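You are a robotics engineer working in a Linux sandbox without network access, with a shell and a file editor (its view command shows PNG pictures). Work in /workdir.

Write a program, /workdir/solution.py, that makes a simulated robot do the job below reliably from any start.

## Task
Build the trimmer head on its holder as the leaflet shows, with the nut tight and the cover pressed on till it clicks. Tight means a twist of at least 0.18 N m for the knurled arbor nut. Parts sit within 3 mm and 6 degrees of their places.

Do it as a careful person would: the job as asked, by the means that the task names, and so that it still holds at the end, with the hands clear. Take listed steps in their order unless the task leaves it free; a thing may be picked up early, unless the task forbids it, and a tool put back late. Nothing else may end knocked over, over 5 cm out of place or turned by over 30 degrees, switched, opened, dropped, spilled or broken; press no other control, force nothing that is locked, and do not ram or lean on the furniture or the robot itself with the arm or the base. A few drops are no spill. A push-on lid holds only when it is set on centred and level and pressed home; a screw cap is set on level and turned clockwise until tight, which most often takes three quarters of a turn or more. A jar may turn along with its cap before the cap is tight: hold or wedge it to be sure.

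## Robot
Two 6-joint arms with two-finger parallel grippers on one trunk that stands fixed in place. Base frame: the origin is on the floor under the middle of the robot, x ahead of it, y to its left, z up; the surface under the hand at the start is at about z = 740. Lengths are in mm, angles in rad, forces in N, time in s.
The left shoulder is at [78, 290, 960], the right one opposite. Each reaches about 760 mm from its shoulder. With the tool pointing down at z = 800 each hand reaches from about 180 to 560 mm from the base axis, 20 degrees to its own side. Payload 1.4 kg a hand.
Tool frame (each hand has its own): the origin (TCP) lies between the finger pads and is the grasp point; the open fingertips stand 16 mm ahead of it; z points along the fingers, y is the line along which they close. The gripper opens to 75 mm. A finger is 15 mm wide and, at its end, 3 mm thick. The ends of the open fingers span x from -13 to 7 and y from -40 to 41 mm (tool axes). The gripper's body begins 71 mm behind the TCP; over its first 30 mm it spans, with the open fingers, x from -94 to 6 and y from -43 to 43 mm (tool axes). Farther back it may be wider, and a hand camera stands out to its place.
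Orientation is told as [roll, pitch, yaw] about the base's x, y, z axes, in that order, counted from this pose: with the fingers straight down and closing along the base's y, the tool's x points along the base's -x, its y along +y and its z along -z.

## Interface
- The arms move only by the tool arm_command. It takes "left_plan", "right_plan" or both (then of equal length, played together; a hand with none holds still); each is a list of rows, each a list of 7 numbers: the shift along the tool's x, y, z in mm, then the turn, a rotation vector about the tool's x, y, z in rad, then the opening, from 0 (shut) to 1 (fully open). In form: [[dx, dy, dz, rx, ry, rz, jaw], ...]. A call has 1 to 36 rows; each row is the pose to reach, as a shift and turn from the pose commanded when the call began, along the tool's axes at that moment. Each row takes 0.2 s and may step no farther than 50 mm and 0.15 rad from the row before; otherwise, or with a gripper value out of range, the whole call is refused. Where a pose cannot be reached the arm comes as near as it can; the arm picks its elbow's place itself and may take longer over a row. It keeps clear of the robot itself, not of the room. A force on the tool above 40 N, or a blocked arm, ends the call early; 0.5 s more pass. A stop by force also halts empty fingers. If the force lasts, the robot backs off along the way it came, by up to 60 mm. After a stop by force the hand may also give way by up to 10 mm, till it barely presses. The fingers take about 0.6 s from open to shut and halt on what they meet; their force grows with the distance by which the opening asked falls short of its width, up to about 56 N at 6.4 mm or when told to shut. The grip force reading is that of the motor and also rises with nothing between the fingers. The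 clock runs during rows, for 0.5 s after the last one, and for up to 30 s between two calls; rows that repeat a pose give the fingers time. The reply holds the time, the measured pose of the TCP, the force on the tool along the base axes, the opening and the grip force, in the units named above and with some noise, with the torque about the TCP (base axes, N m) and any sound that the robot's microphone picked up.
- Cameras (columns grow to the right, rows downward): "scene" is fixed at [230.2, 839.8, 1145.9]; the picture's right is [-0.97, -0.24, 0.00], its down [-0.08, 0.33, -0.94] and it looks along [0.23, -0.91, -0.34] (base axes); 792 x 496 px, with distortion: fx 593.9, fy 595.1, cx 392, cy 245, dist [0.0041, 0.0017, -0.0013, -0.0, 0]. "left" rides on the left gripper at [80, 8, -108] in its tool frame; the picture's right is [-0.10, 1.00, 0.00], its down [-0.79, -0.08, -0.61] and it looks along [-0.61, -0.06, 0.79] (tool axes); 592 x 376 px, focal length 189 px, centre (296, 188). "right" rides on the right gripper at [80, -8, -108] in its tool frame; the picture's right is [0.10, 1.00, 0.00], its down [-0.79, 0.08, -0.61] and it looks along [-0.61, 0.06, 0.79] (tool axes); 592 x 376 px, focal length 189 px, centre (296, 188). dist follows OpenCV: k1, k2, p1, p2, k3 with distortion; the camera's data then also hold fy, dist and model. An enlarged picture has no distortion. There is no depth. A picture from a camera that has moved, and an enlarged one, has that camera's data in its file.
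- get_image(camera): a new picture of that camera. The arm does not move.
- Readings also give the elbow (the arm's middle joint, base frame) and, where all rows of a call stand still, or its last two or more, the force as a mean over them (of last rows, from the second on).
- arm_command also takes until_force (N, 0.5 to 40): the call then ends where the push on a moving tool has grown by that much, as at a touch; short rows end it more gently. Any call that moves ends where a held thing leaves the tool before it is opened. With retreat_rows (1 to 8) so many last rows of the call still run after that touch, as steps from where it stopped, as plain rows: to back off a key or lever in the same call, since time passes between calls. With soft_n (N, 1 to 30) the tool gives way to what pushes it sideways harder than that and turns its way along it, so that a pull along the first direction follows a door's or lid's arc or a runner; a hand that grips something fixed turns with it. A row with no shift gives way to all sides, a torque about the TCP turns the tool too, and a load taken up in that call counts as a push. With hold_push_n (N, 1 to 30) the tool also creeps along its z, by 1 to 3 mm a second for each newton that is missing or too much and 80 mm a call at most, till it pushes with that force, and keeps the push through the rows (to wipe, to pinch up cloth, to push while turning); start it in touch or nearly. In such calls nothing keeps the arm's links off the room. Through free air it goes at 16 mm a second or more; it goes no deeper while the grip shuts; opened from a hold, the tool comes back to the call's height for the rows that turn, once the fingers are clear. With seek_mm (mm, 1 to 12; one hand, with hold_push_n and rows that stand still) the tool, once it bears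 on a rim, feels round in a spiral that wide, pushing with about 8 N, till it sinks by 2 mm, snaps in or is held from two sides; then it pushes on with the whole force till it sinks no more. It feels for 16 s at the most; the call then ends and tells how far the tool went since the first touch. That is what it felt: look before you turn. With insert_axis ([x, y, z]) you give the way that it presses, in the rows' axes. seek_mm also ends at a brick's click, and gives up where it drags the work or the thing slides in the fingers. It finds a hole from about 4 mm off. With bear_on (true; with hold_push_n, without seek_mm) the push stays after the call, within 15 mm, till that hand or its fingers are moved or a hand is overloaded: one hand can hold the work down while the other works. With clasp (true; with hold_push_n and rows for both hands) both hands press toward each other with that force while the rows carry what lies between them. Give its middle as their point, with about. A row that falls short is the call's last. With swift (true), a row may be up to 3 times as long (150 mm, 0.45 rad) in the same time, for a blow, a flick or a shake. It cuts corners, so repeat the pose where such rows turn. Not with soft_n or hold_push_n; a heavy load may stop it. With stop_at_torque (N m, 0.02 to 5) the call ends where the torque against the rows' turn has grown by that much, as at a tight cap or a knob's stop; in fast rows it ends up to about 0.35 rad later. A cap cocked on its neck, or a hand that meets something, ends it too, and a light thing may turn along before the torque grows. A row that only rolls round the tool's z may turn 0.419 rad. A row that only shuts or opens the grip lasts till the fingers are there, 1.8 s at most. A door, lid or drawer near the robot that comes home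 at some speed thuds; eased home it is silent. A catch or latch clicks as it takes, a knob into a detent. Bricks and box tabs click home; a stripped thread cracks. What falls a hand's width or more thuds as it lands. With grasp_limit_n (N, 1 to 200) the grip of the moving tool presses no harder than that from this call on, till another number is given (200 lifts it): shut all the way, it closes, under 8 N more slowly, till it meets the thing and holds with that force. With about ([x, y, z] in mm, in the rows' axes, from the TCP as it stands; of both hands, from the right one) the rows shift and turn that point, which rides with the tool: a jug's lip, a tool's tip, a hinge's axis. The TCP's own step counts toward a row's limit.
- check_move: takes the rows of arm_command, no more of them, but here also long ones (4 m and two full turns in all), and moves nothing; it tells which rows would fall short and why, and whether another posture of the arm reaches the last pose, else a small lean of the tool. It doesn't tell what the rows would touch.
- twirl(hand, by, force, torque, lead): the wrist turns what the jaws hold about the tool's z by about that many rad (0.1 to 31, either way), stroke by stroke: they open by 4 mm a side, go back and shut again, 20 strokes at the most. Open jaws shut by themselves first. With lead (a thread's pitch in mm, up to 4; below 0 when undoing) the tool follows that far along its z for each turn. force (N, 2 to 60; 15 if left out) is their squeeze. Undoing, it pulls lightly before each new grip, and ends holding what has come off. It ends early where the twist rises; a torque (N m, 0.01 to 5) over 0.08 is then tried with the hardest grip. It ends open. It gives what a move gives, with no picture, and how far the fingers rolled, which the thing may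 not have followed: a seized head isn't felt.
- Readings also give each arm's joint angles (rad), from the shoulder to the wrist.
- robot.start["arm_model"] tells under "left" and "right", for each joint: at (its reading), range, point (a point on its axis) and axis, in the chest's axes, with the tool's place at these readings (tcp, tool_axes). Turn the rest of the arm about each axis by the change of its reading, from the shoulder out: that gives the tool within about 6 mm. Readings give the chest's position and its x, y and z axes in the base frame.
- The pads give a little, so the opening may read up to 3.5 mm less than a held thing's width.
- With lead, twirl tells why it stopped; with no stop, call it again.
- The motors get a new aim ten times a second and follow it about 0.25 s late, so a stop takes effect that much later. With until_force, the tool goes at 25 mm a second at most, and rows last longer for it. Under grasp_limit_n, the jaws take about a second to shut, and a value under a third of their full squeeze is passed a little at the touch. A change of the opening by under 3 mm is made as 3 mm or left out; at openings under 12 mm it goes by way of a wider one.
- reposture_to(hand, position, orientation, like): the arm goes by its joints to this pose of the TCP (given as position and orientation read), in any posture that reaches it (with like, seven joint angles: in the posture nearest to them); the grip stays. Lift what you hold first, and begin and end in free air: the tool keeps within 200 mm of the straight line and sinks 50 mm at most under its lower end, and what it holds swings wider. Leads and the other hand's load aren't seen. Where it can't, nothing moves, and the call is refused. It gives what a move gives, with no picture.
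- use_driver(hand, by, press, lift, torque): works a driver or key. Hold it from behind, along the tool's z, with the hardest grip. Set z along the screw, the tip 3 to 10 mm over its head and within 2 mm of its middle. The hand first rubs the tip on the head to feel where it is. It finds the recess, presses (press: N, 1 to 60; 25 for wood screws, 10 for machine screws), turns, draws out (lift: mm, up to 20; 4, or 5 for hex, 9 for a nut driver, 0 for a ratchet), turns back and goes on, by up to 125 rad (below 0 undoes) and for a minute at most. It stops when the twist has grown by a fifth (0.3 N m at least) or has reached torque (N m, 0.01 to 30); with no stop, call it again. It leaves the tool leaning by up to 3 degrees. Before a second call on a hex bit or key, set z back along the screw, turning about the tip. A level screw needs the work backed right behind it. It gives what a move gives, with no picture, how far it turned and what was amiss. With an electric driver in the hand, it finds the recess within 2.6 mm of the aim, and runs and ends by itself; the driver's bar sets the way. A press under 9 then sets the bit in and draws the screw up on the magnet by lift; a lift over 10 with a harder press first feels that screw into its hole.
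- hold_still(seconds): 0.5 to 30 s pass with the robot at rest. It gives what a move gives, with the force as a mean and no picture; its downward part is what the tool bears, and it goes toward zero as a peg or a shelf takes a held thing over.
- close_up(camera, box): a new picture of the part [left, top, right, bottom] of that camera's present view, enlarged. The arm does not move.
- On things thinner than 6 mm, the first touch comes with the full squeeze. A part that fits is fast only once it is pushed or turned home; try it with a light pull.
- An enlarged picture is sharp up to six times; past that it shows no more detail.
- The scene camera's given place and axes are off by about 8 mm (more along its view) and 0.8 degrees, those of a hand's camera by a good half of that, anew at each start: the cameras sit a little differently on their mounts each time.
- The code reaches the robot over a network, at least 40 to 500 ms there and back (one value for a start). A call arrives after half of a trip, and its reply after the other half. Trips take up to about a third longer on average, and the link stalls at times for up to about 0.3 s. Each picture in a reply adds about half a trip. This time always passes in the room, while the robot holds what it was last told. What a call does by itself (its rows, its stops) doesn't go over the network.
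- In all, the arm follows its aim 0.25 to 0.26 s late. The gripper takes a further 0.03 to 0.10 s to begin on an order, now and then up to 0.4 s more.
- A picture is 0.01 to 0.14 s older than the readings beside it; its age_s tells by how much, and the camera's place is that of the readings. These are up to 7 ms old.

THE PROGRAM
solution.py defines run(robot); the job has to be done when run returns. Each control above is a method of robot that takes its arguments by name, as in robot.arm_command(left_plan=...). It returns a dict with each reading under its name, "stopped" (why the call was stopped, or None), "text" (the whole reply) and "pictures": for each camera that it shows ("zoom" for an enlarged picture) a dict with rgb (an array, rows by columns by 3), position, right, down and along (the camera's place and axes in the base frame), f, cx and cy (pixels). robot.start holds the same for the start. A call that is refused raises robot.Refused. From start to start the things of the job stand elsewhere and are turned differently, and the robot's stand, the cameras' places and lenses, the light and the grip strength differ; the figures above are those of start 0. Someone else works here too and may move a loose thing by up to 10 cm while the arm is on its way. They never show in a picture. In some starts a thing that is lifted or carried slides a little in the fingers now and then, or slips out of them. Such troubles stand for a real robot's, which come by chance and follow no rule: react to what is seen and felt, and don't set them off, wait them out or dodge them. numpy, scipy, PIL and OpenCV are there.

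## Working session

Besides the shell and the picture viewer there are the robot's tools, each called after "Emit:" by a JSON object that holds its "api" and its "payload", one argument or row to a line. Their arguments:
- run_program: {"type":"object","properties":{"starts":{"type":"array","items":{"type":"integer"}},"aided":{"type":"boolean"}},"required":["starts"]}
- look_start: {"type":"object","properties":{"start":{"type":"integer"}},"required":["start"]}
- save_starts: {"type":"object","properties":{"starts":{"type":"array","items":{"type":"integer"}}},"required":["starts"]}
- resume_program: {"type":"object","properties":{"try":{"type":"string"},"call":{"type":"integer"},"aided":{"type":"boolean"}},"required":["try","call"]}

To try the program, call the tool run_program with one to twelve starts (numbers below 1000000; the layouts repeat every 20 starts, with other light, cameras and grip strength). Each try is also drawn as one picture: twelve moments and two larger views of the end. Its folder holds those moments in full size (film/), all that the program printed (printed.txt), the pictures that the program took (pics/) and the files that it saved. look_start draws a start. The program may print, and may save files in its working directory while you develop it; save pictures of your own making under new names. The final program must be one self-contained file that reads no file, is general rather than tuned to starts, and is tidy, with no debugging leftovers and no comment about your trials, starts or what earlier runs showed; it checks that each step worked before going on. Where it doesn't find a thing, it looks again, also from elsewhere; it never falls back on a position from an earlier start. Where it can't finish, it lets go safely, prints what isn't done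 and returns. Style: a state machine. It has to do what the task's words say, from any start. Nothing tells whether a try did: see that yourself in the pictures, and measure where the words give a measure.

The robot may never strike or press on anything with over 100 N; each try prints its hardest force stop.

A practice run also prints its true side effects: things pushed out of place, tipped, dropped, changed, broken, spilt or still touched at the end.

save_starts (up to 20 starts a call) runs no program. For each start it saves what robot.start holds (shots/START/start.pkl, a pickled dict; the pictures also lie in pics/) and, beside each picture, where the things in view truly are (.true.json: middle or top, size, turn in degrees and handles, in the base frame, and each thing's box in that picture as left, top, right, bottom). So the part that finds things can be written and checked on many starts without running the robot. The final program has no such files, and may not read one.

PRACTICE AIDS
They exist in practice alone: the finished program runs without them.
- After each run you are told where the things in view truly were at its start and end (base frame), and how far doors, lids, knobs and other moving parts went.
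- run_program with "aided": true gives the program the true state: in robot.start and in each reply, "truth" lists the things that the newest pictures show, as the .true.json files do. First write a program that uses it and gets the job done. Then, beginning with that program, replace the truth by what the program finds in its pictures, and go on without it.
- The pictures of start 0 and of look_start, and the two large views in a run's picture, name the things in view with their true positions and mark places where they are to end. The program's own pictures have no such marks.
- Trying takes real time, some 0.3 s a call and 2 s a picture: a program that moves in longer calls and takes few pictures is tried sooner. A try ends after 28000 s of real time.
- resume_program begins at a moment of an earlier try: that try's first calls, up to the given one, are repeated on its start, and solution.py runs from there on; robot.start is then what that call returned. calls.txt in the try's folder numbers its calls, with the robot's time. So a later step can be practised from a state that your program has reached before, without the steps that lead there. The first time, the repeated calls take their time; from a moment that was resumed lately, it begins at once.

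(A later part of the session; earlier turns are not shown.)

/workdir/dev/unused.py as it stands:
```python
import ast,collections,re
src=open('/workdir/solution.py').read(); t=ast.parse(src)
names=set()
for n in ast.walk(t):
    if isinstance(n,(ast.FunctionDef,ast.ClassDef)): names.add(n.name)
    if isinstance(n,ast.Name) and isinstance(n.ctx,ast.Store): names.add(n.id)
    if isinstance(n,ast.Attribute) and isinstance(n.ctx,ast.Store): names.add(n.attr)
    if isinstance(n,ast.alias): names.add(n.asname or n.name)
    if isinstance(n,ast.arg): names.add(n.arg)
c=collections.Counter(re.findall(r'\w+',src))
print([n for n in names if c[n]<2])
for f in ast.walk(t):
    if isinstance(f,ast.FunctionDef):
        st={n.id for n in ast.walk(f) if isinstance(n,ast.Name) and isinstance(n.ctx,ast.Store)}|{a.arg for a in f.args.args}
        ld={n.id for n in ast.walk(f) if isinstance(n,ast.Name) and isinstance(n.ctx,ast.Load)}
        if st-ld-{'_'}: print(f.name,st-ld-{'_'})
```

View /tmp/m.jpg

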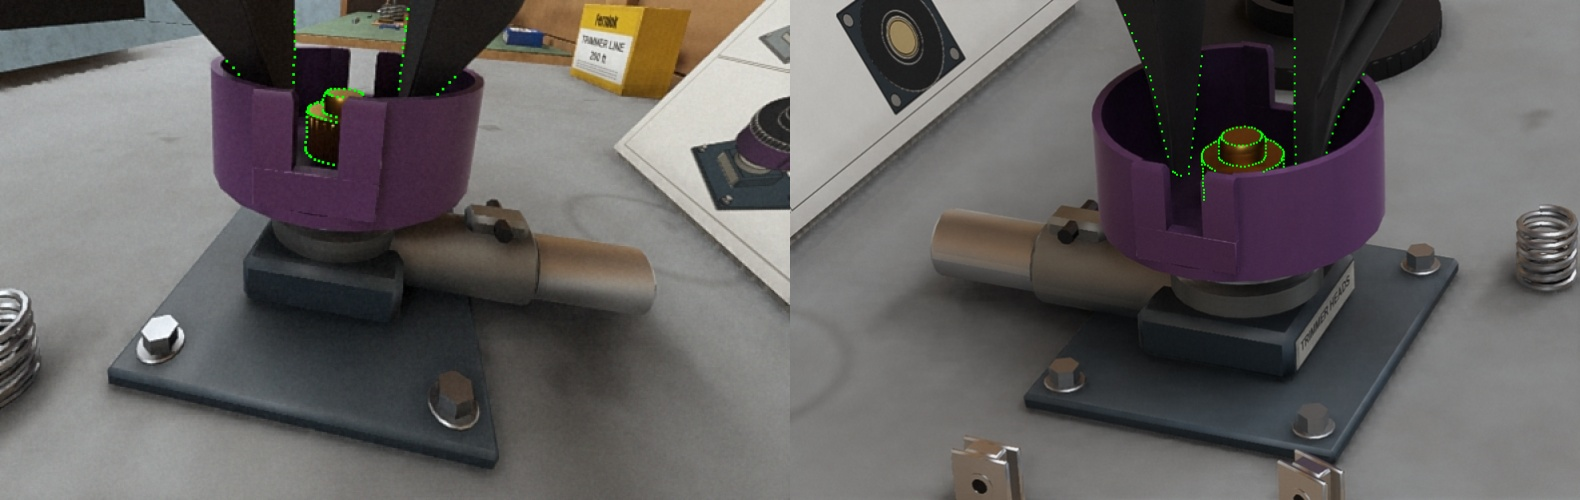

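```bash
cd /workdir && ls && cat build.sh && wc -l src/*.py && ./build.sh final && wc solution.py && python dev/unused.py; awk 'length>120' solution.py | wc -l; grep -n -i "DEV\|debug\|TODO" solution.py | head
```

```text
__pycache__
build.sh
dev
mont.py
pics
runs
shots
show.sh
solution.py
src
src_030
src_032
src_034
src_036
start0
#!/bin/bash
# build.sh final | build.sh [STOP] [RESUME pickle] [state]
cd /workdir
if [ "$1" = final ]; then cat src/[0-9]*.py | grep -v '#DEV' > solution.py
else (cat src/[0-9]*.py dev/wrap.py; echo "STOP='$1'; RESUME='${2:+/workdir/runs/$2}'; RESUME_STATE='$3'") > solution.py; fi
python -m py_compile solution.py
    7 src/00_doc.py
   89 src/10_geom.py
  110 src/20_mesh.py
  127 src/30_parts.py
  320 src/40_vision.py
   24 src/45_camera.py
  267 src/50_arm.py
  263 src/60_bench.py
  622 src/70_job.py
 1829 total
 1804 10237 86264 solution.py
[]
is_warm {'green'}
0
1240:        self.todo = list(self.world.parts)
1254:        return self.todo[0]
1261:        return [part for part in self.world.parts if part.kind is kind and part not in self.todo]
1488:            world.search(self.todo, world.scene, bench_spots())
1645:        self.todo.pop(0)
1647:        return self.find if self.todo else self.finish
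1782:        print("not done:", ", ".join(part.kind.name for part in self.todo))
```

```bash
cd /workdir && cat src/00_doc.py src/70_job.py | head -520
```

```text
"""Builds the trimmer head on its holder: guard cup, housing, nut, two eyelets, spring, spool and cover.

The outlines of the parts are fitted to the pictures of the scene's and the hands' cameras. One Kalman filter keeps
the places of the parts along with the errors of the cameras and of the arms' joints, so that a held part is steered
against the holder as both are seen. The job itself is the state machine in class Job.
"""

# ---------------------------------------------------------------- the job

HOVER = 50.0          # height over a grip from which the part is looked at
SPARE = 22.0          # how much wider than a part the fingers open for it
SKEW = 20 * DEG       # most by which the closing fingers are trusted to turn an eyelet
NUT_LEAN = 37 * DEG
PITCH = 1.5
TIGHT = 0.25          # N m: the 0.18 that is asked and a margin
PATIENCE = 8          # setbacks with one part before the job is given up
OVERVIEWS = (((500, 170), -10), ((440, 260), 5), ((560, 300), 0), ((420, 60), -35))


@dataclass
class Grasp:
    arm: Arm
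    yaw: float          # of the hand as it takes the part
    lean: float
    aside: float        # where the pinch is along the closing line, from the part's axis
    skew: float         # by how much the fingers are turned against the part's faces
    seat_yaw: float     # of the hand as it puts the part in

    @property
    def square(self):
        """Whether the part can be fitted from this grasp, and not just moved."""
        return abs(self.skew) < SKEW

    def opening(self, kind):
        return min(kind.grip_width + SPARE + 5 * min(abs(self.skew), 1), FULL_GAP)

    def pose(self, kind, foot, yaw):
        return leaning(foot + rot((0, 0, yaw)) @ (0, self.aside, kind.grip_height), yaw, self.lean)

    def resembles(self, other):
        same_hold = other is not None and (other.arm, other.aside) == (self.arm, self.aside)
        return same_hold and abs(other.yaw - self.yaw) < 15 * DEG


class Job:
    """A state machine: each state is a method that does its step, checks it and returns the next state."""

    def __init__(self, robot):
        self.robot, self.world = robot, Workplace(robot)
        self.todo = list(self.world.parts)
        self.calibrated = False
        self.begin_part()

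    def begin_part(self):
        self.grasp = None       # how the part at hand is taken
        self.origin = None      # the hand's pose that took it off the bench
        self.lost_over_seat = False
        self.fastened = False   # whether the nut was felt tight, or the cover heard to click
        self.tried = []         # grasps that came to nothing
        self.setbacks = self.landings = 0

    @property
    def part(self):
        return self.todo[0]

    @property
    def arm(self):
        return self.grasp.arm

    def fitted(self, kind):
        return [part for part in self.world.parts if part.kind is kind and part not in self.todo]

    # ------------------------------------------------------------ getting about

    def travel(self, arm, goal, carrying=None):
        """Take the hand to the goal, as high over the things as it takes."""
        for other in self.world.arms.values():
            if other is not arm and not other.parked:
                self.park(other)
        self.cross(arm, goal, carrying)

    def park(self, arm):
        self.cross(arm, arm.park_pose())
        arm.park_by_joints()

    def park_both(self):
        for arm in self.world.arms.values():
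            if not arm.parked:
                self.park(arm)

    def cross(self, arm, goal, carrying=None):
        balls, obstacles = hand_spheres(max(arm.gap, arm.opening)), self.world.obstacles()
        if carrying:
            rim = apply(carrying.local, carrying.shape.vertices[::3])
            balls = np.r_[balls, np.c_[rim, np.zeros(len(rim))]]

        def raised(pose, level):
            pose = shift(z=max(level - pose[2, 3], 0)) @ pose
            inward = SHOULDER[:2] * (1, SIDE[arm.side]) - pose[:2, 3]
            steps = (shift(*(inward * part)) @ pose for part in np.arange(0, 0.5, 0.01))
            return next((step for step in steps if arm.leeway(step) > 0.08), pose)

        for level in np.arange(BENCH_Z + 90, BENCH_Z + 260, 10):
            ends = [raised(pose, level) for pose in (arm.pose, goal)]
            path = np.linspace(*(inverse(arm.side, pose) for pose in ends), 30)[1:-1]
            if min(clearance(forward(arm.side, joints)[0], balls, obstacles) for joints in path) > 20:
                break
        if ends[0][2, 3] > arm.pose[2, 3] + 3:
            arm.go(ends[0], 20, straight=True, rest=0)
        if ends[1][2, 3] > goal[2, 3] + 3:
            arm.go(ends[1], rest=1)
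            arm.go(goal, 15, straight=True)
        else:
            arm.go(goal)

    # ------------------------------------------------------------ planning a grasp

    def seat_of(self, part):
        """The pose in which the part is home."""
        holder = self.world.holder.pose
        if part.kind in (CUP, HOUSING, NUT, SPRING):
            return holder @ shift(z=part.kind.seat) @ turn(z=np.pi / 2)
        housing = self.fitted(HOUSING)[0]
        level = upright((*housing.place[:2], holder[2, 3] + part.kind.seat), heading(housing.pose))
        if part.kind is not EYELET:
            return level
        slots = sorted((level @ shift(x) for x in (45, -45)), key=lambda slot: slot[1, 3])
        taken = [eyelet.place for eyelet in self.fitted(EYELET)]
        return next(slot for slot in slots if all(np.linalg.norm(slot[:3, 3] - place) > 30 for place in taken))

    def plan(self, part, like=None):
        """The grasp that is easiest on the arm and keeps farthest from the other things; rather one like the given."""
        kind, seat = part.kind, self.seat_of(part)
        obstacles = self.world.obstacles(without=part)

        def effort(arm, pose, lift):
            leeway = min(arm.leeway(pose), arm.leeway(shift(z=lift) @ pose))
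            joints = inverse(arm.side, pose)
            return (np.inf if leeway < 0.1 else 0.3 / leeway) + (joints[4] - np.pi / 2) ** 2 + 0.4 * joints[5] ** 2

        def crowding(pose, gap):
            room = clearance(pose, hand_spheres(gap), obstacles)
            return np.inf if room < 1 else 16 / room

        options = []
        yaws = np.arange(-120, 121, 6) * DEG
        for arm, lean, aside in product(self.world.arms.values(), np.arange(22, 50, 3) * DEG,
                                        {kind.grip_aside, -kind.grip_aside}):
            grasp = Grasp(arm, 0, lean, aside, 0, 0)

            def placing(yaw):
                return effort(arm, grasp.pose(kind, seat[:3, 3], yaw), kind.entry - kind.seat + 25)

            if not kind.keyed:
                best = min(yaws, key=placing)
                ways = [(yaw, 0, best) for yaw in yaws]
            else:
                across = heading(part.pose) + np.pi / 2
                skews = np.arange(-90, 90, 6) * DEG if kind is EYELET else [0]
                angles = [0] if kind is EYELET else np.arange(42, 139, 6) * DEG
                ways = [(wrap(across + angle + half + skew), skew, wrap(heading(seat) + np.pi / 2 + angle, np.pi))
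                        for angle in angles for half in (0, np.pi) for skew in skews]
            for yaw, skew, seat_yaw in ways:
                pose = grasp.pose(kind, part.place, yaw)
                cost = 0.5 * effort(arm, pose, HOVER)
                if cost < np.inf:
                    option = Grasp(arm, yaw, lean, aside, skew, seat_yaw)
                    cost += crowding(pose, option.opening(kind)) + 2 * lean ** 2
                    cost += placing(seat_yaw) + 4 * abs(skew) if option.square else 6 + 3 * abs(np.sin(2 * skew))
                    cost += 0.3 * sum(map(option.resembles, self.tried)) - 1.5 * option.resembles(like)
                    options.append((cost, option))
        cost, grasp = min(options, key=lambda option: option[0], default=(np.inf, None))
        if cost == np.inf:
            raise Trouble(f"no hand can get at the {kind.name}")
        DEV.log("plan", kind.name, grasp.arm.side, np.round([cost, grasp.yaw / DEG, grasp.lean / DEG, grasp.aside, grasp.skew / DEG, grasp.seat_yaw / DEG], 1))  #DEV
        return grasp

    def grip_pose(self):
        return self.grasp.pose(self.part.kind, self.part.place, self.grasp.yaw)

    def hover(self, gap):
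        """Go over the part with the fingers this far apart."""
        self.arm.opening = min(gap, FULL_GAP)
        self.travel(self.arm, shift(z=HOVER) @ self.grip_pose())

    def hand_pose_for(self, height):
        """The hand's pose that has the held part over its seat, with its foot at this height on the holder."""
        part = self.part
        seat = self.seat_of(part)
        yaw = self.grasp.seat_yaw + heading(leaning((0, 0, 0), 0, self.grasp.lean) @ part.local)
        if part.kind.keyed:
            yaw += wrap(heading(seat) - yaw, np.pi)
        return upright(seat[:3, 3] + UP * (height - part.kind.seat), yaw) @ inv(part.local)

    # ------------------------------------------------------------ how the part at hand stands

    def height(self):
        """How high the part's foot is on the holder."""
        return self.part.place[2] - self.world.holder.place[2]

    def miss(self):
        """How far the part's foot is from being over its seat."""
        return np.linalg.norm((self.part.place - self.seat_of(self.part)[:3, 3])[:2])

    def is_entered(self):
        return self.height() < self.part.kind.entry - 2

    def is_upright_over_seat(self):
        part = self.part
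        twist = wrap(heading(part.pose) - heading(self.seat_of(part)), np.pi) * part.kind.keyed
        return self.miss() < 2.5 and tilt(part.pose) < 5 * DEG and abs(twist) < 5 * DEG

    def is_home(self):
        return self.is_upright_over_seat() and abs(self.height() - self.part.kind.seat) < 2

    def is_done(self):
        return self.is_home() and (self.fastened or self.part.kind not in (NUT, COVER))

    def is_gripped(self):
        width = self.part.kind.grip_width
        widest = width if self.grasp.square else 2 * self.part.kind.radius
        return self.arm.opening == 0 and max(width / 2, width - 4) < self.arm.gap < widest + 4

    def squaring(self):
        """By how much the closing fingers turn the part."""
        if self.part.kind is EYELET and self.grasp.square:
            return wrap(self.grasp.yaw - np.pi / 2 - heading(self.part.pose), np.pi)
        return 0.0

    def freedom(self):
        """How the part's pose may vary for each mm that it slides; the fingers keep an eyelet's flat faces square."""
        clamped = self.part.kind is EYELET and self.grasp.square and self.arm.opening == 0
        return np.array((0.15, 1, 1, 1.5, 0.2, 0.2) if clamped else (1, 1, 1, 1.5, 1.5, 1.5))

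    def sight(self, marks):
        """Measure the part along with these things; tells whether it shows, if need be some way from where it was."""
        world, part = self.world, self.part
        before = world.belief.remember()
        for slide in (0.3, 4):
            world.belief.recall(before)
            world.belief.loosen(part, slide * self.freedom())
            anchored, shown = world.look(self.arm, marks, part, astray=4 * self.freedom())
            if anchored > PLAIN:
                break
        return anchored > HOLDER.clear and shown > 0.9 * part.kind.clear

    def watch(self):
        """Measure the part against the holder."""
        if not self.sight([self.world.holder] + self.fitted(HOUSING)):
            raise Trouble(f"the {self.part.kind.name} is not where it should be")
        DEV.log("watch h %.1f" % self.height(), (self.part.place - self.seat_of(self.part)[:3, 3])[:2], "tilt %.1f" % (tilt(self.part.pose) / DEG), self.arm.force)  #DEV

    def seek(self, part):
        """Look for a thing with the hands' cameras, from one place after another."""
        world = self.world
        for arm, ((x, y), yaw) in product(world.arms.values(), OVERVIEWS):
            if not part.parent:
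                sign, arm.opening = SIDE[arm.side], FULL_GAP
                self.travel(arm, leaning((x, y * sign, BENCH_Z + 160), yaw * sign * DEG, 25 * DEG))
                world.search([part], arm.camera, bench_spots(arm.pose[:3, 3], 230))
        if not part.parent:
            part.refuted.clear()
            raise Trouble(f"the {part.kind.name} is nowhere to be seen")

    # ------------------------------------------------------------ states: getting ready

    def survey(self):
        """Begin with nothing known, and find the things with the hands out of the way."""
        world = self.world
        world.belief.recall(world.blank)
        for arm in world.arms.values():
            arm.park_by_joints()
        world.search(world.parts + [world.holder], world.scene, bench_spots())
        self.seek(world.holder)
        return self.calibrate

    def calibrate(self):
        """Each hand looks at its fingers and at the holder from two sides, which shows its true pose."""
        world, holder = self.world, self.world.holder
        for side in ("right", "left"):
            arm, sign = world.arms[side], SIDE[side]
            for (x, y, z), yaw, lean, gap in (((-45, 45, 150), -35, 28, FULL_GAP), ((-20, 10, 125), 5, 38, 20)):
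                arm.opening = gap
                vantage = holder.place + (x, (y + 15 * self.setbacks) * sign, z)
                self.travel(arm, leaning(vantage, yaw * sign * DEG, lean * DEG))
                world.sight_fingers(arm)
                if world.look(arm, [holder], fingers=True)[0] < 1.25 * HOLDER.clear:
                    raise Trouble(f"the {side} hand does not see the holder")
        self.calibrated = True
        return self.find

    # ------------------------------------------------------------ states: fetching a part

    def find(self):
        world, part = self.world, self.part
        if not part.parent and self.lost_over_seat and self.shows_on_seat():
            return self.check
        if not part.parent:
            self.park_both()
            world.search(self.todo, world.scene, bench_spots())
        self.seek(part)
        return self.approach

    def shows_on_seat(self):
        """Whether a part that has left the hand lies at its seat."""
        world, part, seat = self.world, self.part, self.seat_of(self.part)
        self.arm.opening = FULL_GAP
        self.travel(self.arm, shift(z=HOVER + 10) @ self.grasp.pose(part.kind, seat[:3, 3], self.grasp.seat_yaw))
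        for height in (part.kind.seat, (part.kind.seat + part.kind.entry) / 2, part.kind.entry):
            world.attach(part, world.holder, shift(z=height - part.kind.seat) @ seat, (2, 2, 3, 3, 3, 3))
            if self.sight([world.holder] + self.fitted(HOUSING)):
                return True
        part.parent = None
        return False

    def approach(self):
        """Come down over the part in two stages, measuring it anew at each."""
        world, part, kind = self.world, self.part, self.part.kind
        self.grasp = self.plan(part)
        self.hover(self.grasp.opening(kind))
        expected, reach = part.pose, np.clip(2.5 * world.doubt(self.arm.camera, part), 14, 30)
        if not world.confirm(part, self.arm.camera, expected, reach):
            part.lose(expected[:3, 3])
            raise Trouble(f"the {kind.name} is not where it was seen")
        world.look(self.arm, [], part, fingers=True)
        before, self.grasp = self.grasp, self.plan(part, like=self.grasp)
        if not self.grasp.resembles(before):
            self.hover(self.grasp.opening(kind))
        self.arm.opening = self.grasp.opening(kind)
        self.arm.go(shift(z=kind.height - kind.grip_height + 16) @ self.grip_pose(), 12, straight=True)
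        world.belief.loosen(part, np.array((1, 1, 0, 0, 0, 3)))
        if world.look(self.arm, [], part, fingers=True)[1] < 0.9 * kind.clear:
            part.parent = None
            raise Trouble(f"the {kind.name} is gone from under the hand")
        self.origin, self.lost_over_seat = self.grip_pose(), False
        return self.take

    def take(self):
        world, arm, part, kind = self.world, self.arm, self.part, self.part.kind
        goal = self.grip_pose()
        arm.go(shift(z=4) @ goal, 6, straight=True)
        arm.settle(goal, PINCH, 0, 1.2)
        DEV.log("grip error", DEV.error(arm.pose, goal, PINCH), arm.force)  #DEV
        arm.set_gap(0, grasp_limit_n=kind.squeeze if self.grasp.square else 5)
        arm.play([arm.aim], rest=3)
        DEV.log("gap", arm.gap, arm.force)  #DEV
        held = inv(goal) @ upright(part.place, heading(part.pose) + self.squaring())
        held[[0, 2], 3] = apply(inv(arm.pose), part.place)[[0, 2]]
        world.attach(part, arm.hand, arm.pose @ held, 1.5 * self.freedom())
        arm.empty_sag, arm.clicked, self.landings = arm.sag, False, 0
        if not self.is_gripped():
            raise Trouble(f"the fingers have not got the {kind.name}")
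        arm.rise(25)
        if not self.grasp.square:
            return self.move_aside
        expected = part.pose  #DEV
        if not self.sight([]):
            raise Trouble(f"the {kind.name} has not come along")
        DEV.log("in hand", DEV.error(part.pose, expected), arm.gap)  #DEV
        return self.carry

    def move_aside(self):
        """Set a part that could only be taken askew down where a hand has room to take it squarely."""
        arm, start = self.arm, apply(self.origin, PINCH) * (1, 1, 0) + UP * BENCH_Z
        obstacles = self.world.obstacles()

        def awkwardness(spot):
            room = np.min(np.linalg.norm(obstacles[:, :2] - spot[:2], axis=1) - obstacles[:, 2])
            reachable = arm.leeway(frame(spot - start) @ self.origin) > 0.25
            off_centre = np.hypot(spot[0] - 470, spot[1] - 200 * SIDE[arm.side])
            return off_centre + 10 * max(60 - room, 0) + 1000 * (not reachable)

        self.origin = frame(min(bench_spots(), key=awkwardness) - start) @ self.origin
        self.put_back()
        if not self.is_gripped():
            self.part.parent = None
            raise Trouble(f"the {self.part.kind.name} has left the hand")
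        arm.set_gap(arm.gap + 16)
        self.setbacks += 1
        return self.approach

    def carry(self):
        kind = self.part.kind
        self.travel(self.arm, self.hand_pose_for(kind.entry + kind.hover + 16), self.part)
        for housing in self.fitted(HOUSING):
            self.world.belief.loosen(housing, np.array((0.7, 0.7, 0.2, 0.3, 0.3, 2)))
        self.watch()
        return self.align

    # ------------------------------------------------------------ states: fitting a part

    def align(self):
        """Bring the part over its seat, first sideways and then down to just above what guides it."""
        arm, kind = self.arm, self.part.kind
        if self.miss() > 4:
            arm.go(self.hand_pose_for(self.height()), 3, straight=True, rest=1)
        arm.go(self.hand_pose_for(kind.entry + kind.hover + 2), 6, straight=True)
        for looked in range(4):
            foot, play = self.part.local[:3, 3], kind.play * (1 + looked / 6)
            moved = arm.settle(self.hand_pose_for(kind.entry), foot, kind.hover, play)
            if looked and not moved:
                break
            self.watch()
            if self.height() > kind.entry + 1.5 * kind.hover + 4:
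                return self.lift_off
        return self.insert

    def insert(self):
        """Lower the part into what guides it, and work it loose where it catches."""
        arm, kind, foot = self.arm, self.part.kind, self.part.local[:3, 3]
        arm.sink(foot, self.height() - kind.entry + 6)
        DEV.log("sunk h %.1f" % self.height(), "%.1f" % self.miss(), arm.force)  #DEV
        if not self.is_entered():
            arm.bear(foot, 3, wiggle=2)
            DEV.log("wiggled h %.1f" % self.height(), "%.1f" % self.miss(), arm.force)  #DEV
        while self.is_entered() and self.height() > kind.seat + 1:
            before = self.height()
            arm.go(self.hand_pose_for(max(before - 8, kind.seat)), 3, straight=True, push=1, point=foot)
            DEV.log("lower h %.1f" % self.height(), "%.1f" % self.miss(), arm.force)  #DEV
            if self.height() > before - 1.5:
                arm.bear(foot, 3, wiggle=2)
                DEV.log("wiggled h %.1f" % self.height(), "%.1f" % self.miss(), arm.force)  #DEV
                if self.height() > before - 1.5:
                    break
        self.watch()
        if not (self.is_entered() and self.is_upright_over_seat()):
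            return self.lift_off
        return self.start_thread if kind is NUT else self.press

    def lift_off(self):
        self.landings += 1
        if self.landings > 5:
            raise Trouble(f"the {self.part.kind.name} does not go in")
        self.arm.rise(max(self.part.kind.entry - self.height(), 0) + 10, 5)
        self.watch()
        return self.align

    def press(self):
        """Push ever harder till the part is home and, if it is the cover, has clicked."""
        arm, part = self.arm, self.part
        pushes = [8, 14, 20, 26, 32] if part.kind is COVER else [6, 12, 18, 24]
        while not (self.is_home() and (arm.clicked or part.kind is not COVER)):
            if not pushes or not self.is_upright_over_seat():
                return self.lift_off
            arm.bear(part.local[:3, 3], pushes.pop(0), wiggle=0 if self.is_home() else 2)
            DEV.log("pressed h %.1f" % self.height(), "%.1f" % self.miss(), arm.force, arm.clicked)  #DEV
            arm.relax()
            self.watch()
        self.fastened = True
        return self.release

    def release(self):
        world, arm, part = self.world, self.arm, self.part
        world.attach(part, world.holder, part.pose, (1, 1, 2, 1.5, 1.5, 2))
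        arm.set_gap(part.kind.grip_width + 10)
        arm.sag = arm.empty_sag
        arm.rise(part.kind.entry - part.kind.seat + 25)
        self.watch()
        return self.check

    def check(self):
        """With the hand off it, the part has to be home."""
        if not self.is_done():
            self.count_setback(f"the {self.part.kind.name} is not home")
            return self.retake
        self.todo.pop(0)
        self.begin_part()
        return self.find if self.todo else self.finish

    def retake(self):
        """Come down again over a part that lies on the holder."""
        part = self.part
        self.grasp = replace(self.grasp, yaw=self.grasp.seat_yaw, skew=0)
        self.hover(part.kind.grip_width + 14)
        self.watch()
        if self.is_done():
            return self.check
        if part.kind is NUT and self.is_entered() and self.is_upright_over_seat():
            self.arm.go(self.nut_pose(self.grasp.yaw), 6, straight=True)
            return self.screw
        return self.take

    # ------------------------------------------------------------ states: the nut

    def nut_pose(self, yaw):
        return leaning(self.part.place + UP * (NUT.grip_height - 1), yaw, NUT_LEAN)

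    def stroke_ends(self):
        """The hand's yaws between which it can turn the nut clockwise."""
        yaws = [yaw for yaw in np.arange(-120, 121, 3) * DEG if self.arm.leeway(self.nut_pose(yaw)) > 0.33]
        if len(yaws) < 10:
            raise Trouble("the hand has no room to turn the nut")
        return yaws[-1], yaws[0]

    def wind(self, end, step=0.085, push=0.0):
        """Turn the hand about the nut's axis to this yaw, easing in and out; gives the twist against it."""
        arm, start = self.arm, self.grasp.yaw
        phases = np.linspace(0, np.pi, int(abs(end - start) / step) + 2)[1:]
        yaws, self.grasp.yaw = start + (end - start) * (1 - np.cos(phases)) / 2, end
        arm.follow([arm.joints_for(self.nut_pose(yaw)) for yaw in yaws], push, rest=2)
        DEV.log("  wind", DEV.error(arm.pose, self.nut_pose(end), PINCH), arm.force, arm.torque[2], arm.gap)  #DEV
        return arm.torque[2]

    def wind_back(self, end):
        """Let go of the nut and turn the open hand back to this yaw."""
        arm = self.arm
        arm.set_gap(NUT.grip_width + 14)
        self.wind(end)
        arm.learn_sag(arm.joints_for(self.nut_pose(end)), 0.2)
        if np.linalg.norm(apply(arm.pose, PINCH) - apply(self.nut_pose(end), PINCH)) > 3:
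            arm.settle(self.nut_pose(end), PINCH, 0, 2)

    def start_thread(self):
        world, nut = self.world, self.part
        place = self.seat_of(nut)[:3, 3] + UP * (self.height() - NUT.seat)
        world.attach(nut, world.holder, upright(place), (0.5, 0.5, 2, 1, 1, 1))
        self.grasp.yaw, self.arm.sag = self.grasp.seat_yaw, self.arm.empty_sag
        self.wind(self.stroke_ends()[1], push=2)
        return self.screw
```

```bash
cd /workdir && sed -n 512,625p src/70_job.py; cat src/50_arm.py
```

```text
        return self.screw

    def screw(self):
        """Run the nut down some strokes, and see that it follows."""
        arm, nut = self.arm, self.part
        high, low = self.stroke_ends()
        drop = PITCH * (high - low) / (2 * np.pi)
        before = np.inf
        while True:
            self.wind_back(high)
            self.world.belief.loosen(nut, np.array((0, 0, 1.5, 0, 0, 0)))
            self.watch()
            stalled, before = self.height() > before - drop, self.height()
            if before < NUT.seat + (2 if stalled else 0.6):
                return self.tighten
            if stalled:
                self.count_setback("the nut does not take the thread")
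                return self.take
            for stroke in range(int(np.clip((before - NUT.seat) / drop, 1, 5))):
                if stroke:
                    self.wind_back(high)
                arm.set_gap(0, grasp_limit_n=NUT.squeeze)
                self.wind(low, push=1)
                nut.nudge(np.r_[0, 0, -drop, 0, 0, 0])

    def tighten(self):
        """Turn on in small steps till the twist, less what the empty hand reads there, is well over what is asked."""
        arm = self.arm
        high, low = self.stroke_ends()
        yaws = np.arange(high, low, -10 * DEG)[1:]
        idle = [self.wind(yaw, 0.05) for yaw in yaws]
        for _ in range(8):
            self.wind_back(high)
            for squeeze in (NUT.squeeze, 38):
                arm.set_gap(0, grasp_limit_n=squeeze)
            firm = 0
            for yaw, friction in zip(yaws, idle):
                firm += self.wind(yaw, 0.05, push=1) > max(friction, np.median(idle)) + TIGHT
                if firm == 2:
                    self.fastened = True
                    return self.release
                if arm.gap < NUT.grip_width - 2.3:
                    break
        raise Trouble("the nut does not get tight")

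    # ------------------------------------------------------------ states: mishaps and the end

    def count_setback(self, reason):
        print("setback:", reason)
        DEV.log("SETBACK", reason)  #DEV
        self.setbacks += 1

    def put_back(self):
        """Set the held part down on the bench where it was taken."""
        arm, part = self.arm, self.part
        lowest = apply(self.origin @ part.local, part.shape.vertices)[:, 2].min()
        pose = shift(z=self.world.bench.pose[2, 3] - lowest) @ self.origin
        self.travel(arm, shift(z=15) @ pose, part)
        arm.go(pose, 4, straight=True, push=1)
        self.world.attach(part, self.world.bench, upright(part.place, heading(part.pose)), LYING)

    def let_go(self):
        """Leave the part safely and get the hand clear."""
        arm, part = self.arm, self.part
        if part.parent is arm.hand and self.is_gripped():
            self.sight([])
            self.put_back()
        elif part.parent is arm.hand:
            self.lost_over_seat, part.parent = self.miss() < 70, None
        arm.set_gap(max(arm.gap, part.kind.grip_width + 14))
        arm.sag = arm.empty_sag
        self.park(arm)

    def recover(self):
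        for arm in self.world.arms.values():
            if arm.parked:
                arm.park_by_joints()    # a stop changes the commanded pose of the idle arm, too
        if not self.calibrated:
            self.park_both()
            return self.survey
        if self.grasp:
            self.tried.append(replace(self.grasp))
            self.let_go()
        return self.retake if self.part.parent is self.world.holder else self.find

    def give_up(self):
        print("not done:", ", ".join(part.kind.name for part in self.todo))
        if self.grasp:
            self.let_go()
        self.park_both()

    def finish(self):
        self.park_both()
        print("the trimmer head is built")

    def run(self, state=None):
        state = state or self.survey
        while state:
            DEV.enter(self, state)  #DEV
            try:
                state = state()
            except (Trouble, self.robot.Refused, ValueError) as trouble:
                DEV.log(traceback.format_exc() if isinstance(trouble, ValueError) else "")  #DEV
                self.count_setback(trouble)
                state = None if state in (self.give_up, self.finish) else self.recover
            if state and self.setbacks > PATIENCE:
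                state = self.give_up


def run(robot):
    Job(robot).run()
# ---------------------------------------------------------------- the arms

UPPER_ARM, FOREARM, ELBOW_KINK = 264.0, np.hypot(245, 60), np.arctan2(60, 245)
WRIST_TO_TCP = np.array([44.0, 0.0, 166.3])
JOINT_LOW = np.array([-2.5, -1.5, ELBOW_KINK + 0.1, -1.5, 0.1, -2.0])
JOINT_HIGH = np.array([2.9, 2.0, 3.0, 1.5, 3.05, 2.0])
STIFFNESS = np.array([80, 80, 80, 10, 10, 10]) * 1000.0   # N mm / rad
TRAIL = np.array([4.5, 10, 9, 8, 7, 6]) * 1e-3            # rad by which friction holds a joint behind its aim
PLAY = np.array([2.5, 0, 0, 0, 0, 0]) * 1e-3              # rad by which a link trails its motor
SHAKE = np.array([14, 28, -28, 32, 30, 25]) * 1e-3        # rad of shaking that frees each joint
ROW_LIMIT = np.array([45.0, 0.14])                        # mm and rad in one row of a plan
FULL_GAP = 75.0
PINCH = np.array([-1.5, 0.0, 12.0])                       # the spot of the fingertips that takes a part


class Trouble(Exception):
    """A step did not go as it should."""


def forward(side, joints):
    """The tool's pose at these joint angles, and each joint's twist."""
    s = SIDE[side]
    links = ((frame(SHOULDER * [1, s, 1]), (0, 0, -s)), (shift(20), (0, 1, 0)), (shift(z=UPPER_ARM), (0, 1, 0)),
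             (shift(-60, 0, 245), (0, 1, 0)), (frame((0, 0, 74), [[-1, 0, 0], [0, 0, s], [0, s, 0]]), (s, 0, 0)),
             (np.eye(4), (0, 0, s)))
    pose, points, axes = np.eye(4), [], []
    for (link, axis), angle in zip(links, joints):
        pose = pose @ link @ turn(*np.multiply(axis, angle))
        points.append(pose[:3, 3])
        axes.append(pose[:3, :3] @ axis)
    return pose @ frame(DOWN @ WRIST_TO_TCP, DOWN), np.c_[np.cross(points, axes), axes].T


def jacobian(side, joints, point):
    """How each joint shifts a point of the tool's frame."""
    pose, twists = forward(side, joints)
    return twists[:3] + np.cross(twists[3:].T, apply(pose, point)).T


def inverse(side, pose):
    """The joint angles for a tool pose, elbow up; the elbow comes out straight where it is too far."""
    s = SIDE[side]
    x, y, z = apply(pose, -WRIST_TO_TCP) - SHOULDER * [1, s, 1]
    bearing = np.arctan2(y, x)
    wrist = rot((0, 0, -bearing)) @ pose[:3, :3] @ DOWN
    pitch = np.arctan2(wrist[0, 2], wrist[2, 2])
    out, up = np.hypot(x, y) - 20 + 74 * np.sin(pitch), z + 74 * np.cos(pitch)
    bend = np.arccos(np.clip((out ** 2 + up ** 2 - UPPER_ARM ** 2 - FOREARM ** 2) / (2 * UPPER_ARM * FOREARM), -1, 1))
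    shoulder = np.arctan2(out, up) - np.arctan2(FOREARM * np.sin(bend), UPPER_ARM + FOREARM * np.cos(bend))
    elbow = bend + ELBOW_KINK
    return np.array([-s * bearing, shoulder, elbow, np.pi + pitch - shoulder - elbow,
                     np.pi / 2 - s * np.arcsin(np.clip(wrist[1, 2], -1, 1)), s * np.arctan2(wrist[1, 0], wrist[1, 1])])


def leaning(place, yaw, lean):
    """The tool's pose with its pinch at the place, closing level, the fingers leaning away along the yaw."""
    return frame(place, rot((0, 0, yaw)) @ rot((0, -lean, 0)) @ DOWN) @ frame(-PINCH)


def camera_pose(picture):
    u, _, v = np.linalg.svd(np.c_[picture["right"], picture["down"], picture["along"]])
    return frame(picture["position"], u @ v)


def read_pose(reply, side):
    axes = Rotation.from_euler("xyz", reply[side + "_orientation"]).as_matrix() @ DOWN
    return frame(reply[side + "_position"], axes)


class Hand(Node):
    """A tool's true pose: that of the read joint angles plus offsets, which are its unknowns."""

    units = np.full(6, DEG)

    def __init__(self, side, joints):
        super().__init__(None)
        self.side, self.joints, self.offsets, self.slack = side, joints, np.zeros(6), np.zeros(6)
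        self.nudge(0)

    def twists(self):
        return self.joint_twists

    def nudge(self, step):
        self.offsets = self.offsets + step
        self.local, self.joint_twists = forward(self.side, self.joints + self.offsets + self.slack)

    def follow(self, joints, shaken=False):
        self.slack = np.clip(self.slack + self.joints - joints, -PLAY, PLAY) * (not shaken)
        self.joints = joints
        self.nudge(0)


class Arm:
    """Moves one hand to true poses, making up for the joints' offsets, sag, friction and play."""

    def __init__(self, robot, side, belief):
        self.robot, self.side, self.belief = robot, side, belief
        pose, picture = read_pose(robot.start, side), robot.start["pictures"][side]
        self.hand = Hand(side, inverse(side, pose))
        self.camera = Camera(side, picture, inv(pose) @ camera_pose(picture), self.hand)
        self.fingers = [Node(np.eye(4), self.hand, FINGER) for _ in range(2)]
        self.body = Node(np.eye(4), self.hand, BODY)
        self.doubt_readings()
        self.aim, self.sag, self.empty_sag = self.hand.joints, np.zeros(6), np.zeros(6)
        self.opening, self.parked, self.clicked = FULL_GAP, False, False
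        self.note(robot.start)

    @property
    def pose(self):
        return self.hand.pose

    def doubt_readings(self):
        """The joints may be off by degrees, but so that the fingertips are off by millimetres at an easy pose."""
        self.belief.assume(self.hand, (1.3, 2, 2.5, 3.5, 2.2, 2.2))
        easy = inverse(self.side, frame((300, 220 * SIDE[self.side], 820), DOWN))
        self.belief.tie(self.hand, jacobian(self.side, easy, np.zeros(3)), 7)
        self.belief.assume(self.camera, (3.5, 3.5, 8, 0.5, 0.5, 0.5))

    def note(self, reply):
        """Take in the readings of a reply."""
        joints = inverse(self.side, read_pose(reply, self.side))
        moved = np.abs(joints - self.hand.joints)
        self.belief.loosen(self.hand, (np.minimum(moved / 2, 0.002) + 0.006 * moved + 0.0002) / DEG)
        self.hand.follow(joints)
        self.gap = reply[self.side + "_finger_gap"]
        self.force = np.array(reply.get(self.side + "_mean force", reply[self.side + "_wrist_force"]))
        self.torque = np.array(reply[self.side + "_torque"])
        self.clicked |= bool(re.search("heard.*(snap|click)", reply["text"]))
        self.fingers[0].local = shift(y=self.gap / 2)
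        self.fingers[1].local = shift(y=-self.gap / 2) @ np.diag([1.0, -1, 1, 1])

    def joints_for(self, pose):
        return inverse(self.side, pose) - self.hand.offsets

    def leeway(self, pose):
        """How far, in rad, the tightest joint is from its limit at this pose."""
        joints = inverse(self.side, pose)
        both = np.array([joints, joints - self.hand.offsets])
        return min((both - JOINT_LOW).min(), (JOINT_HIGH - both).min())

    def strain(self, joints, point, force):
        """The change of aim that makes a point of the tool's frame press with this force (N)."""
        return jacobian(self.side, joints, point).T @ force / STIFFNESS

    def at_ease(self):
        """The aim at which no joint is urged to move."""
        return self.hand.joints + self.sag

    def stride(self, one, other):
        """The shift and the turn of the tool between two sets of joint angles."""
        step = as_vector(inv(forward(self.side, one)[0]) @ forward(self.side, other)[0])
        return np.linalg.norm(step.reshape(2, 3), axis=1)

    def play(self, aims, rest=2, **options):
        """Run through these joint aims, one to a row, and stay on the last for so many more rows."""
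        path = [self.aim]
        for aim in np.clip(list(aims) + [aims[-1]] * rest, JOINT_LOW, JOINT_HIGH):
            path += list(np.linspace(path[-1], aim, int((self.stride(path[-1], aim) / ROW_LIMIT).max()) + 2)[1:])
        for batch in np.array_split(path[1:], (len(path) + 34) // 36):
            origin, jaw = inv(forward(self.side, self.aim)[0]), self.opening / FULL_GAP
            rows = [[*as_vector(origin @ forward(self.side, aim)[0]).tolist(), jaw] for aim in batch]
            reply = self.robot.arm_command(**{self.side + "_plan": rows}, **options)
            self.aim, self.parked = batch[-1], False
            self.note(reply)
            if reply["stopped"]:
                self.aim = self.hand.joints
                raise Trouble(reply["stopped"])

    def follow(self, path, push=0.0, point=PINCH, rest=2):
        """Run through these joint angles, aiming ahead by what each joint will trail, and push down by so many N."""
        DEV.before = self.hand.joints  #DEV
        ways = np.tanh(np.diff([self.hand.joints + self.hand.slack, *path], axis=0) / 0.0005)
        strains = [self.strain(joints, point, -push * UP) for joints in path]
        self.play(np.array(path) + self.sag + ways * (TRAIL + PLAY) + strains, rest)
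        DEV.track(self, "follow", path, ways, push, rest)  #DEV
        if np.abs(path[-1] - self.hand.joints).max() > 0.25:
            raise Trouble("the arm is not where it was sent")

    def learn_sag(self, joints, gain):
        """Take it to heart by how much the joints have missed these angles."""
        self.sag = np.clip(self.sag + gain * (joints - self.hand.joints), -0.02, 0.02)

    def go(self, pose, pace=30.0, straight=False, **options):
        """Go to a pose at so many mm a row, evenly in the joints or else in a straight line."""
        if self.leeway(pose) < 0:
            raise Trouble("a pose is out of reach")
        start = self.pose
        first, last = self.joints_for(start), self.joints_for(pose)

        def along(part):
            return self.joints_for(blend(start, pose, part)) if straight else first + (last - first) * part

        samples = [along(part) for part in np.linspace(0, 1, 7)]
        count = int(6 * max((self.stride(a, b) / (pace, 0.1)).max() for a, b in zip(samples, samples[1:]))) + 1
        self.follow([along((k + 1) / count) for k in range(count)], **options)

    def rise(self, height, pace=12.0):
        """Go straight up by so much, or as far as the arm reaches."""
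        while height > 10 and self.leeway(shift(z=height) @ self.pose) < 0.05:
            height -= 2
        self.go(shift(z=height) @ self.pose, pace, straight=True)

    def swing(self, point):
        """How a point of the tool moves for each mm that the shoulder lets it sink, and the turn that this takes."""
        column = jacobian(self.side, self.hand.joints, point)[:, 1]
        return column / -column[2], 1 / -column[2]

    def settle(self, pose, point, above, within):
        """Bring a point of the tool's frame to where the shoulder alone would lower it to its place at the pose.

        Joints that stick cannot be nudged finely, so they are shaken round their aims, ever less, till they rest
        there. Tells whether the arm had to move."""
        goal, sag = apply(pose, point), self.sag
        for tried in range(8):
            here = apply(self.pose, point)
            slope, height = self.swing(point)[0], here[2] - goal[2]
            miss = np.linalg.norm(here + slope * height - goal)
            askew = np.linalg.norm(rotvec(pose[:3, :3] @ self.pose[:3, :3].T))
            if miss < within * (1 + tried / 8) and abs(height - above) < 1.2 + above / 3 and askew < 1.2 * DEG:
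                break
            joints, slack = self.joints_for(shift(*(-slope * above)) @ pose), self.hand.slack
            self.play([joints + self.sag + SHAKE * (-1) ** k * (1 - k / 14) for k in range(15)], rest=1)
            DEV.track(self, "shake", [joints], None, 0, 1)  #DEV
            self.belief.loosen(self.hand, np.abs(slack) / DEG)
            self.hand.follow(self.hand.joints, shaken=True)
            self.learn_sag(joints, 0.4)
        else:
            self.sag = sag
        DEV.log("   settle", tried, "h %.1f" % height, (here + slope * height - goal)[:2], self.sag * 1000)  #DEV
        return tried > 0

    def sink(self, point, depth):
        """Lower a point of the tool by the shoulder alone, so that the other joints stay as they are."""
        shoulder = np.eye(6)[1]
        start, angle = self.at_ease() + shoulder * TRAIL, self.swing(point)[1] * depth
        self.play(np.linspace(start, start + shoulder * angle, int(abs(depth) / 2.5) + 2), rest=3)

    def bear(self, point, push, wiggle=0.0):
        """Press a point of the tool down, and all round sideways, by so many N."""
        forces = [(0, 0, -push * part) for part in (0.3, 0.6, 0.85, 1, 1)]
        if wiggle:
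            sizes = wiggle * np.r_[np.linspace(0.3, 1, 13), 0.8, 0.5, 0.2, 0]
            forces += [rot((0, 0, k * np.pi / 3)) @ (size, 0, -push) for k, size in enumerate(sizes)]
        self.play([self.at_ease() + self.strain(self.hand.joints, point, force) for force in forces], rest=3)

    def relax(self):
        for _ in range(2):
            self.play([self.at_ease()])

    def set_gap(self, gap, **options):
        self.opening = float(np.clip(gap, 0, FULL_GAP))
        self.play([self.at_ease()], rest=3, **options)

    def park_pose(self):
        return leaning((410, SHOULDER[1] * SIDE[self.side], 1195), 0, 70 * DEG)

    def park_by_joints(self):
        """Go to the park pose in a way that also makes the commanded pose known."""
        pose = self.park_pose()
        joints = inverse(self.side, pose)
        reply = self.robot.reposture_to(
            hand=self.side, position=pose[:3, 3].tolist(), like=np.insert(joints, 2, 0).tolist(),
            orientation=Rotation.from_matrix(pose[:3, :3] @ DOWN).as_euler("xyz").tolist())
        self.note(reply)
        self.aim, self.parked = joints, True
```

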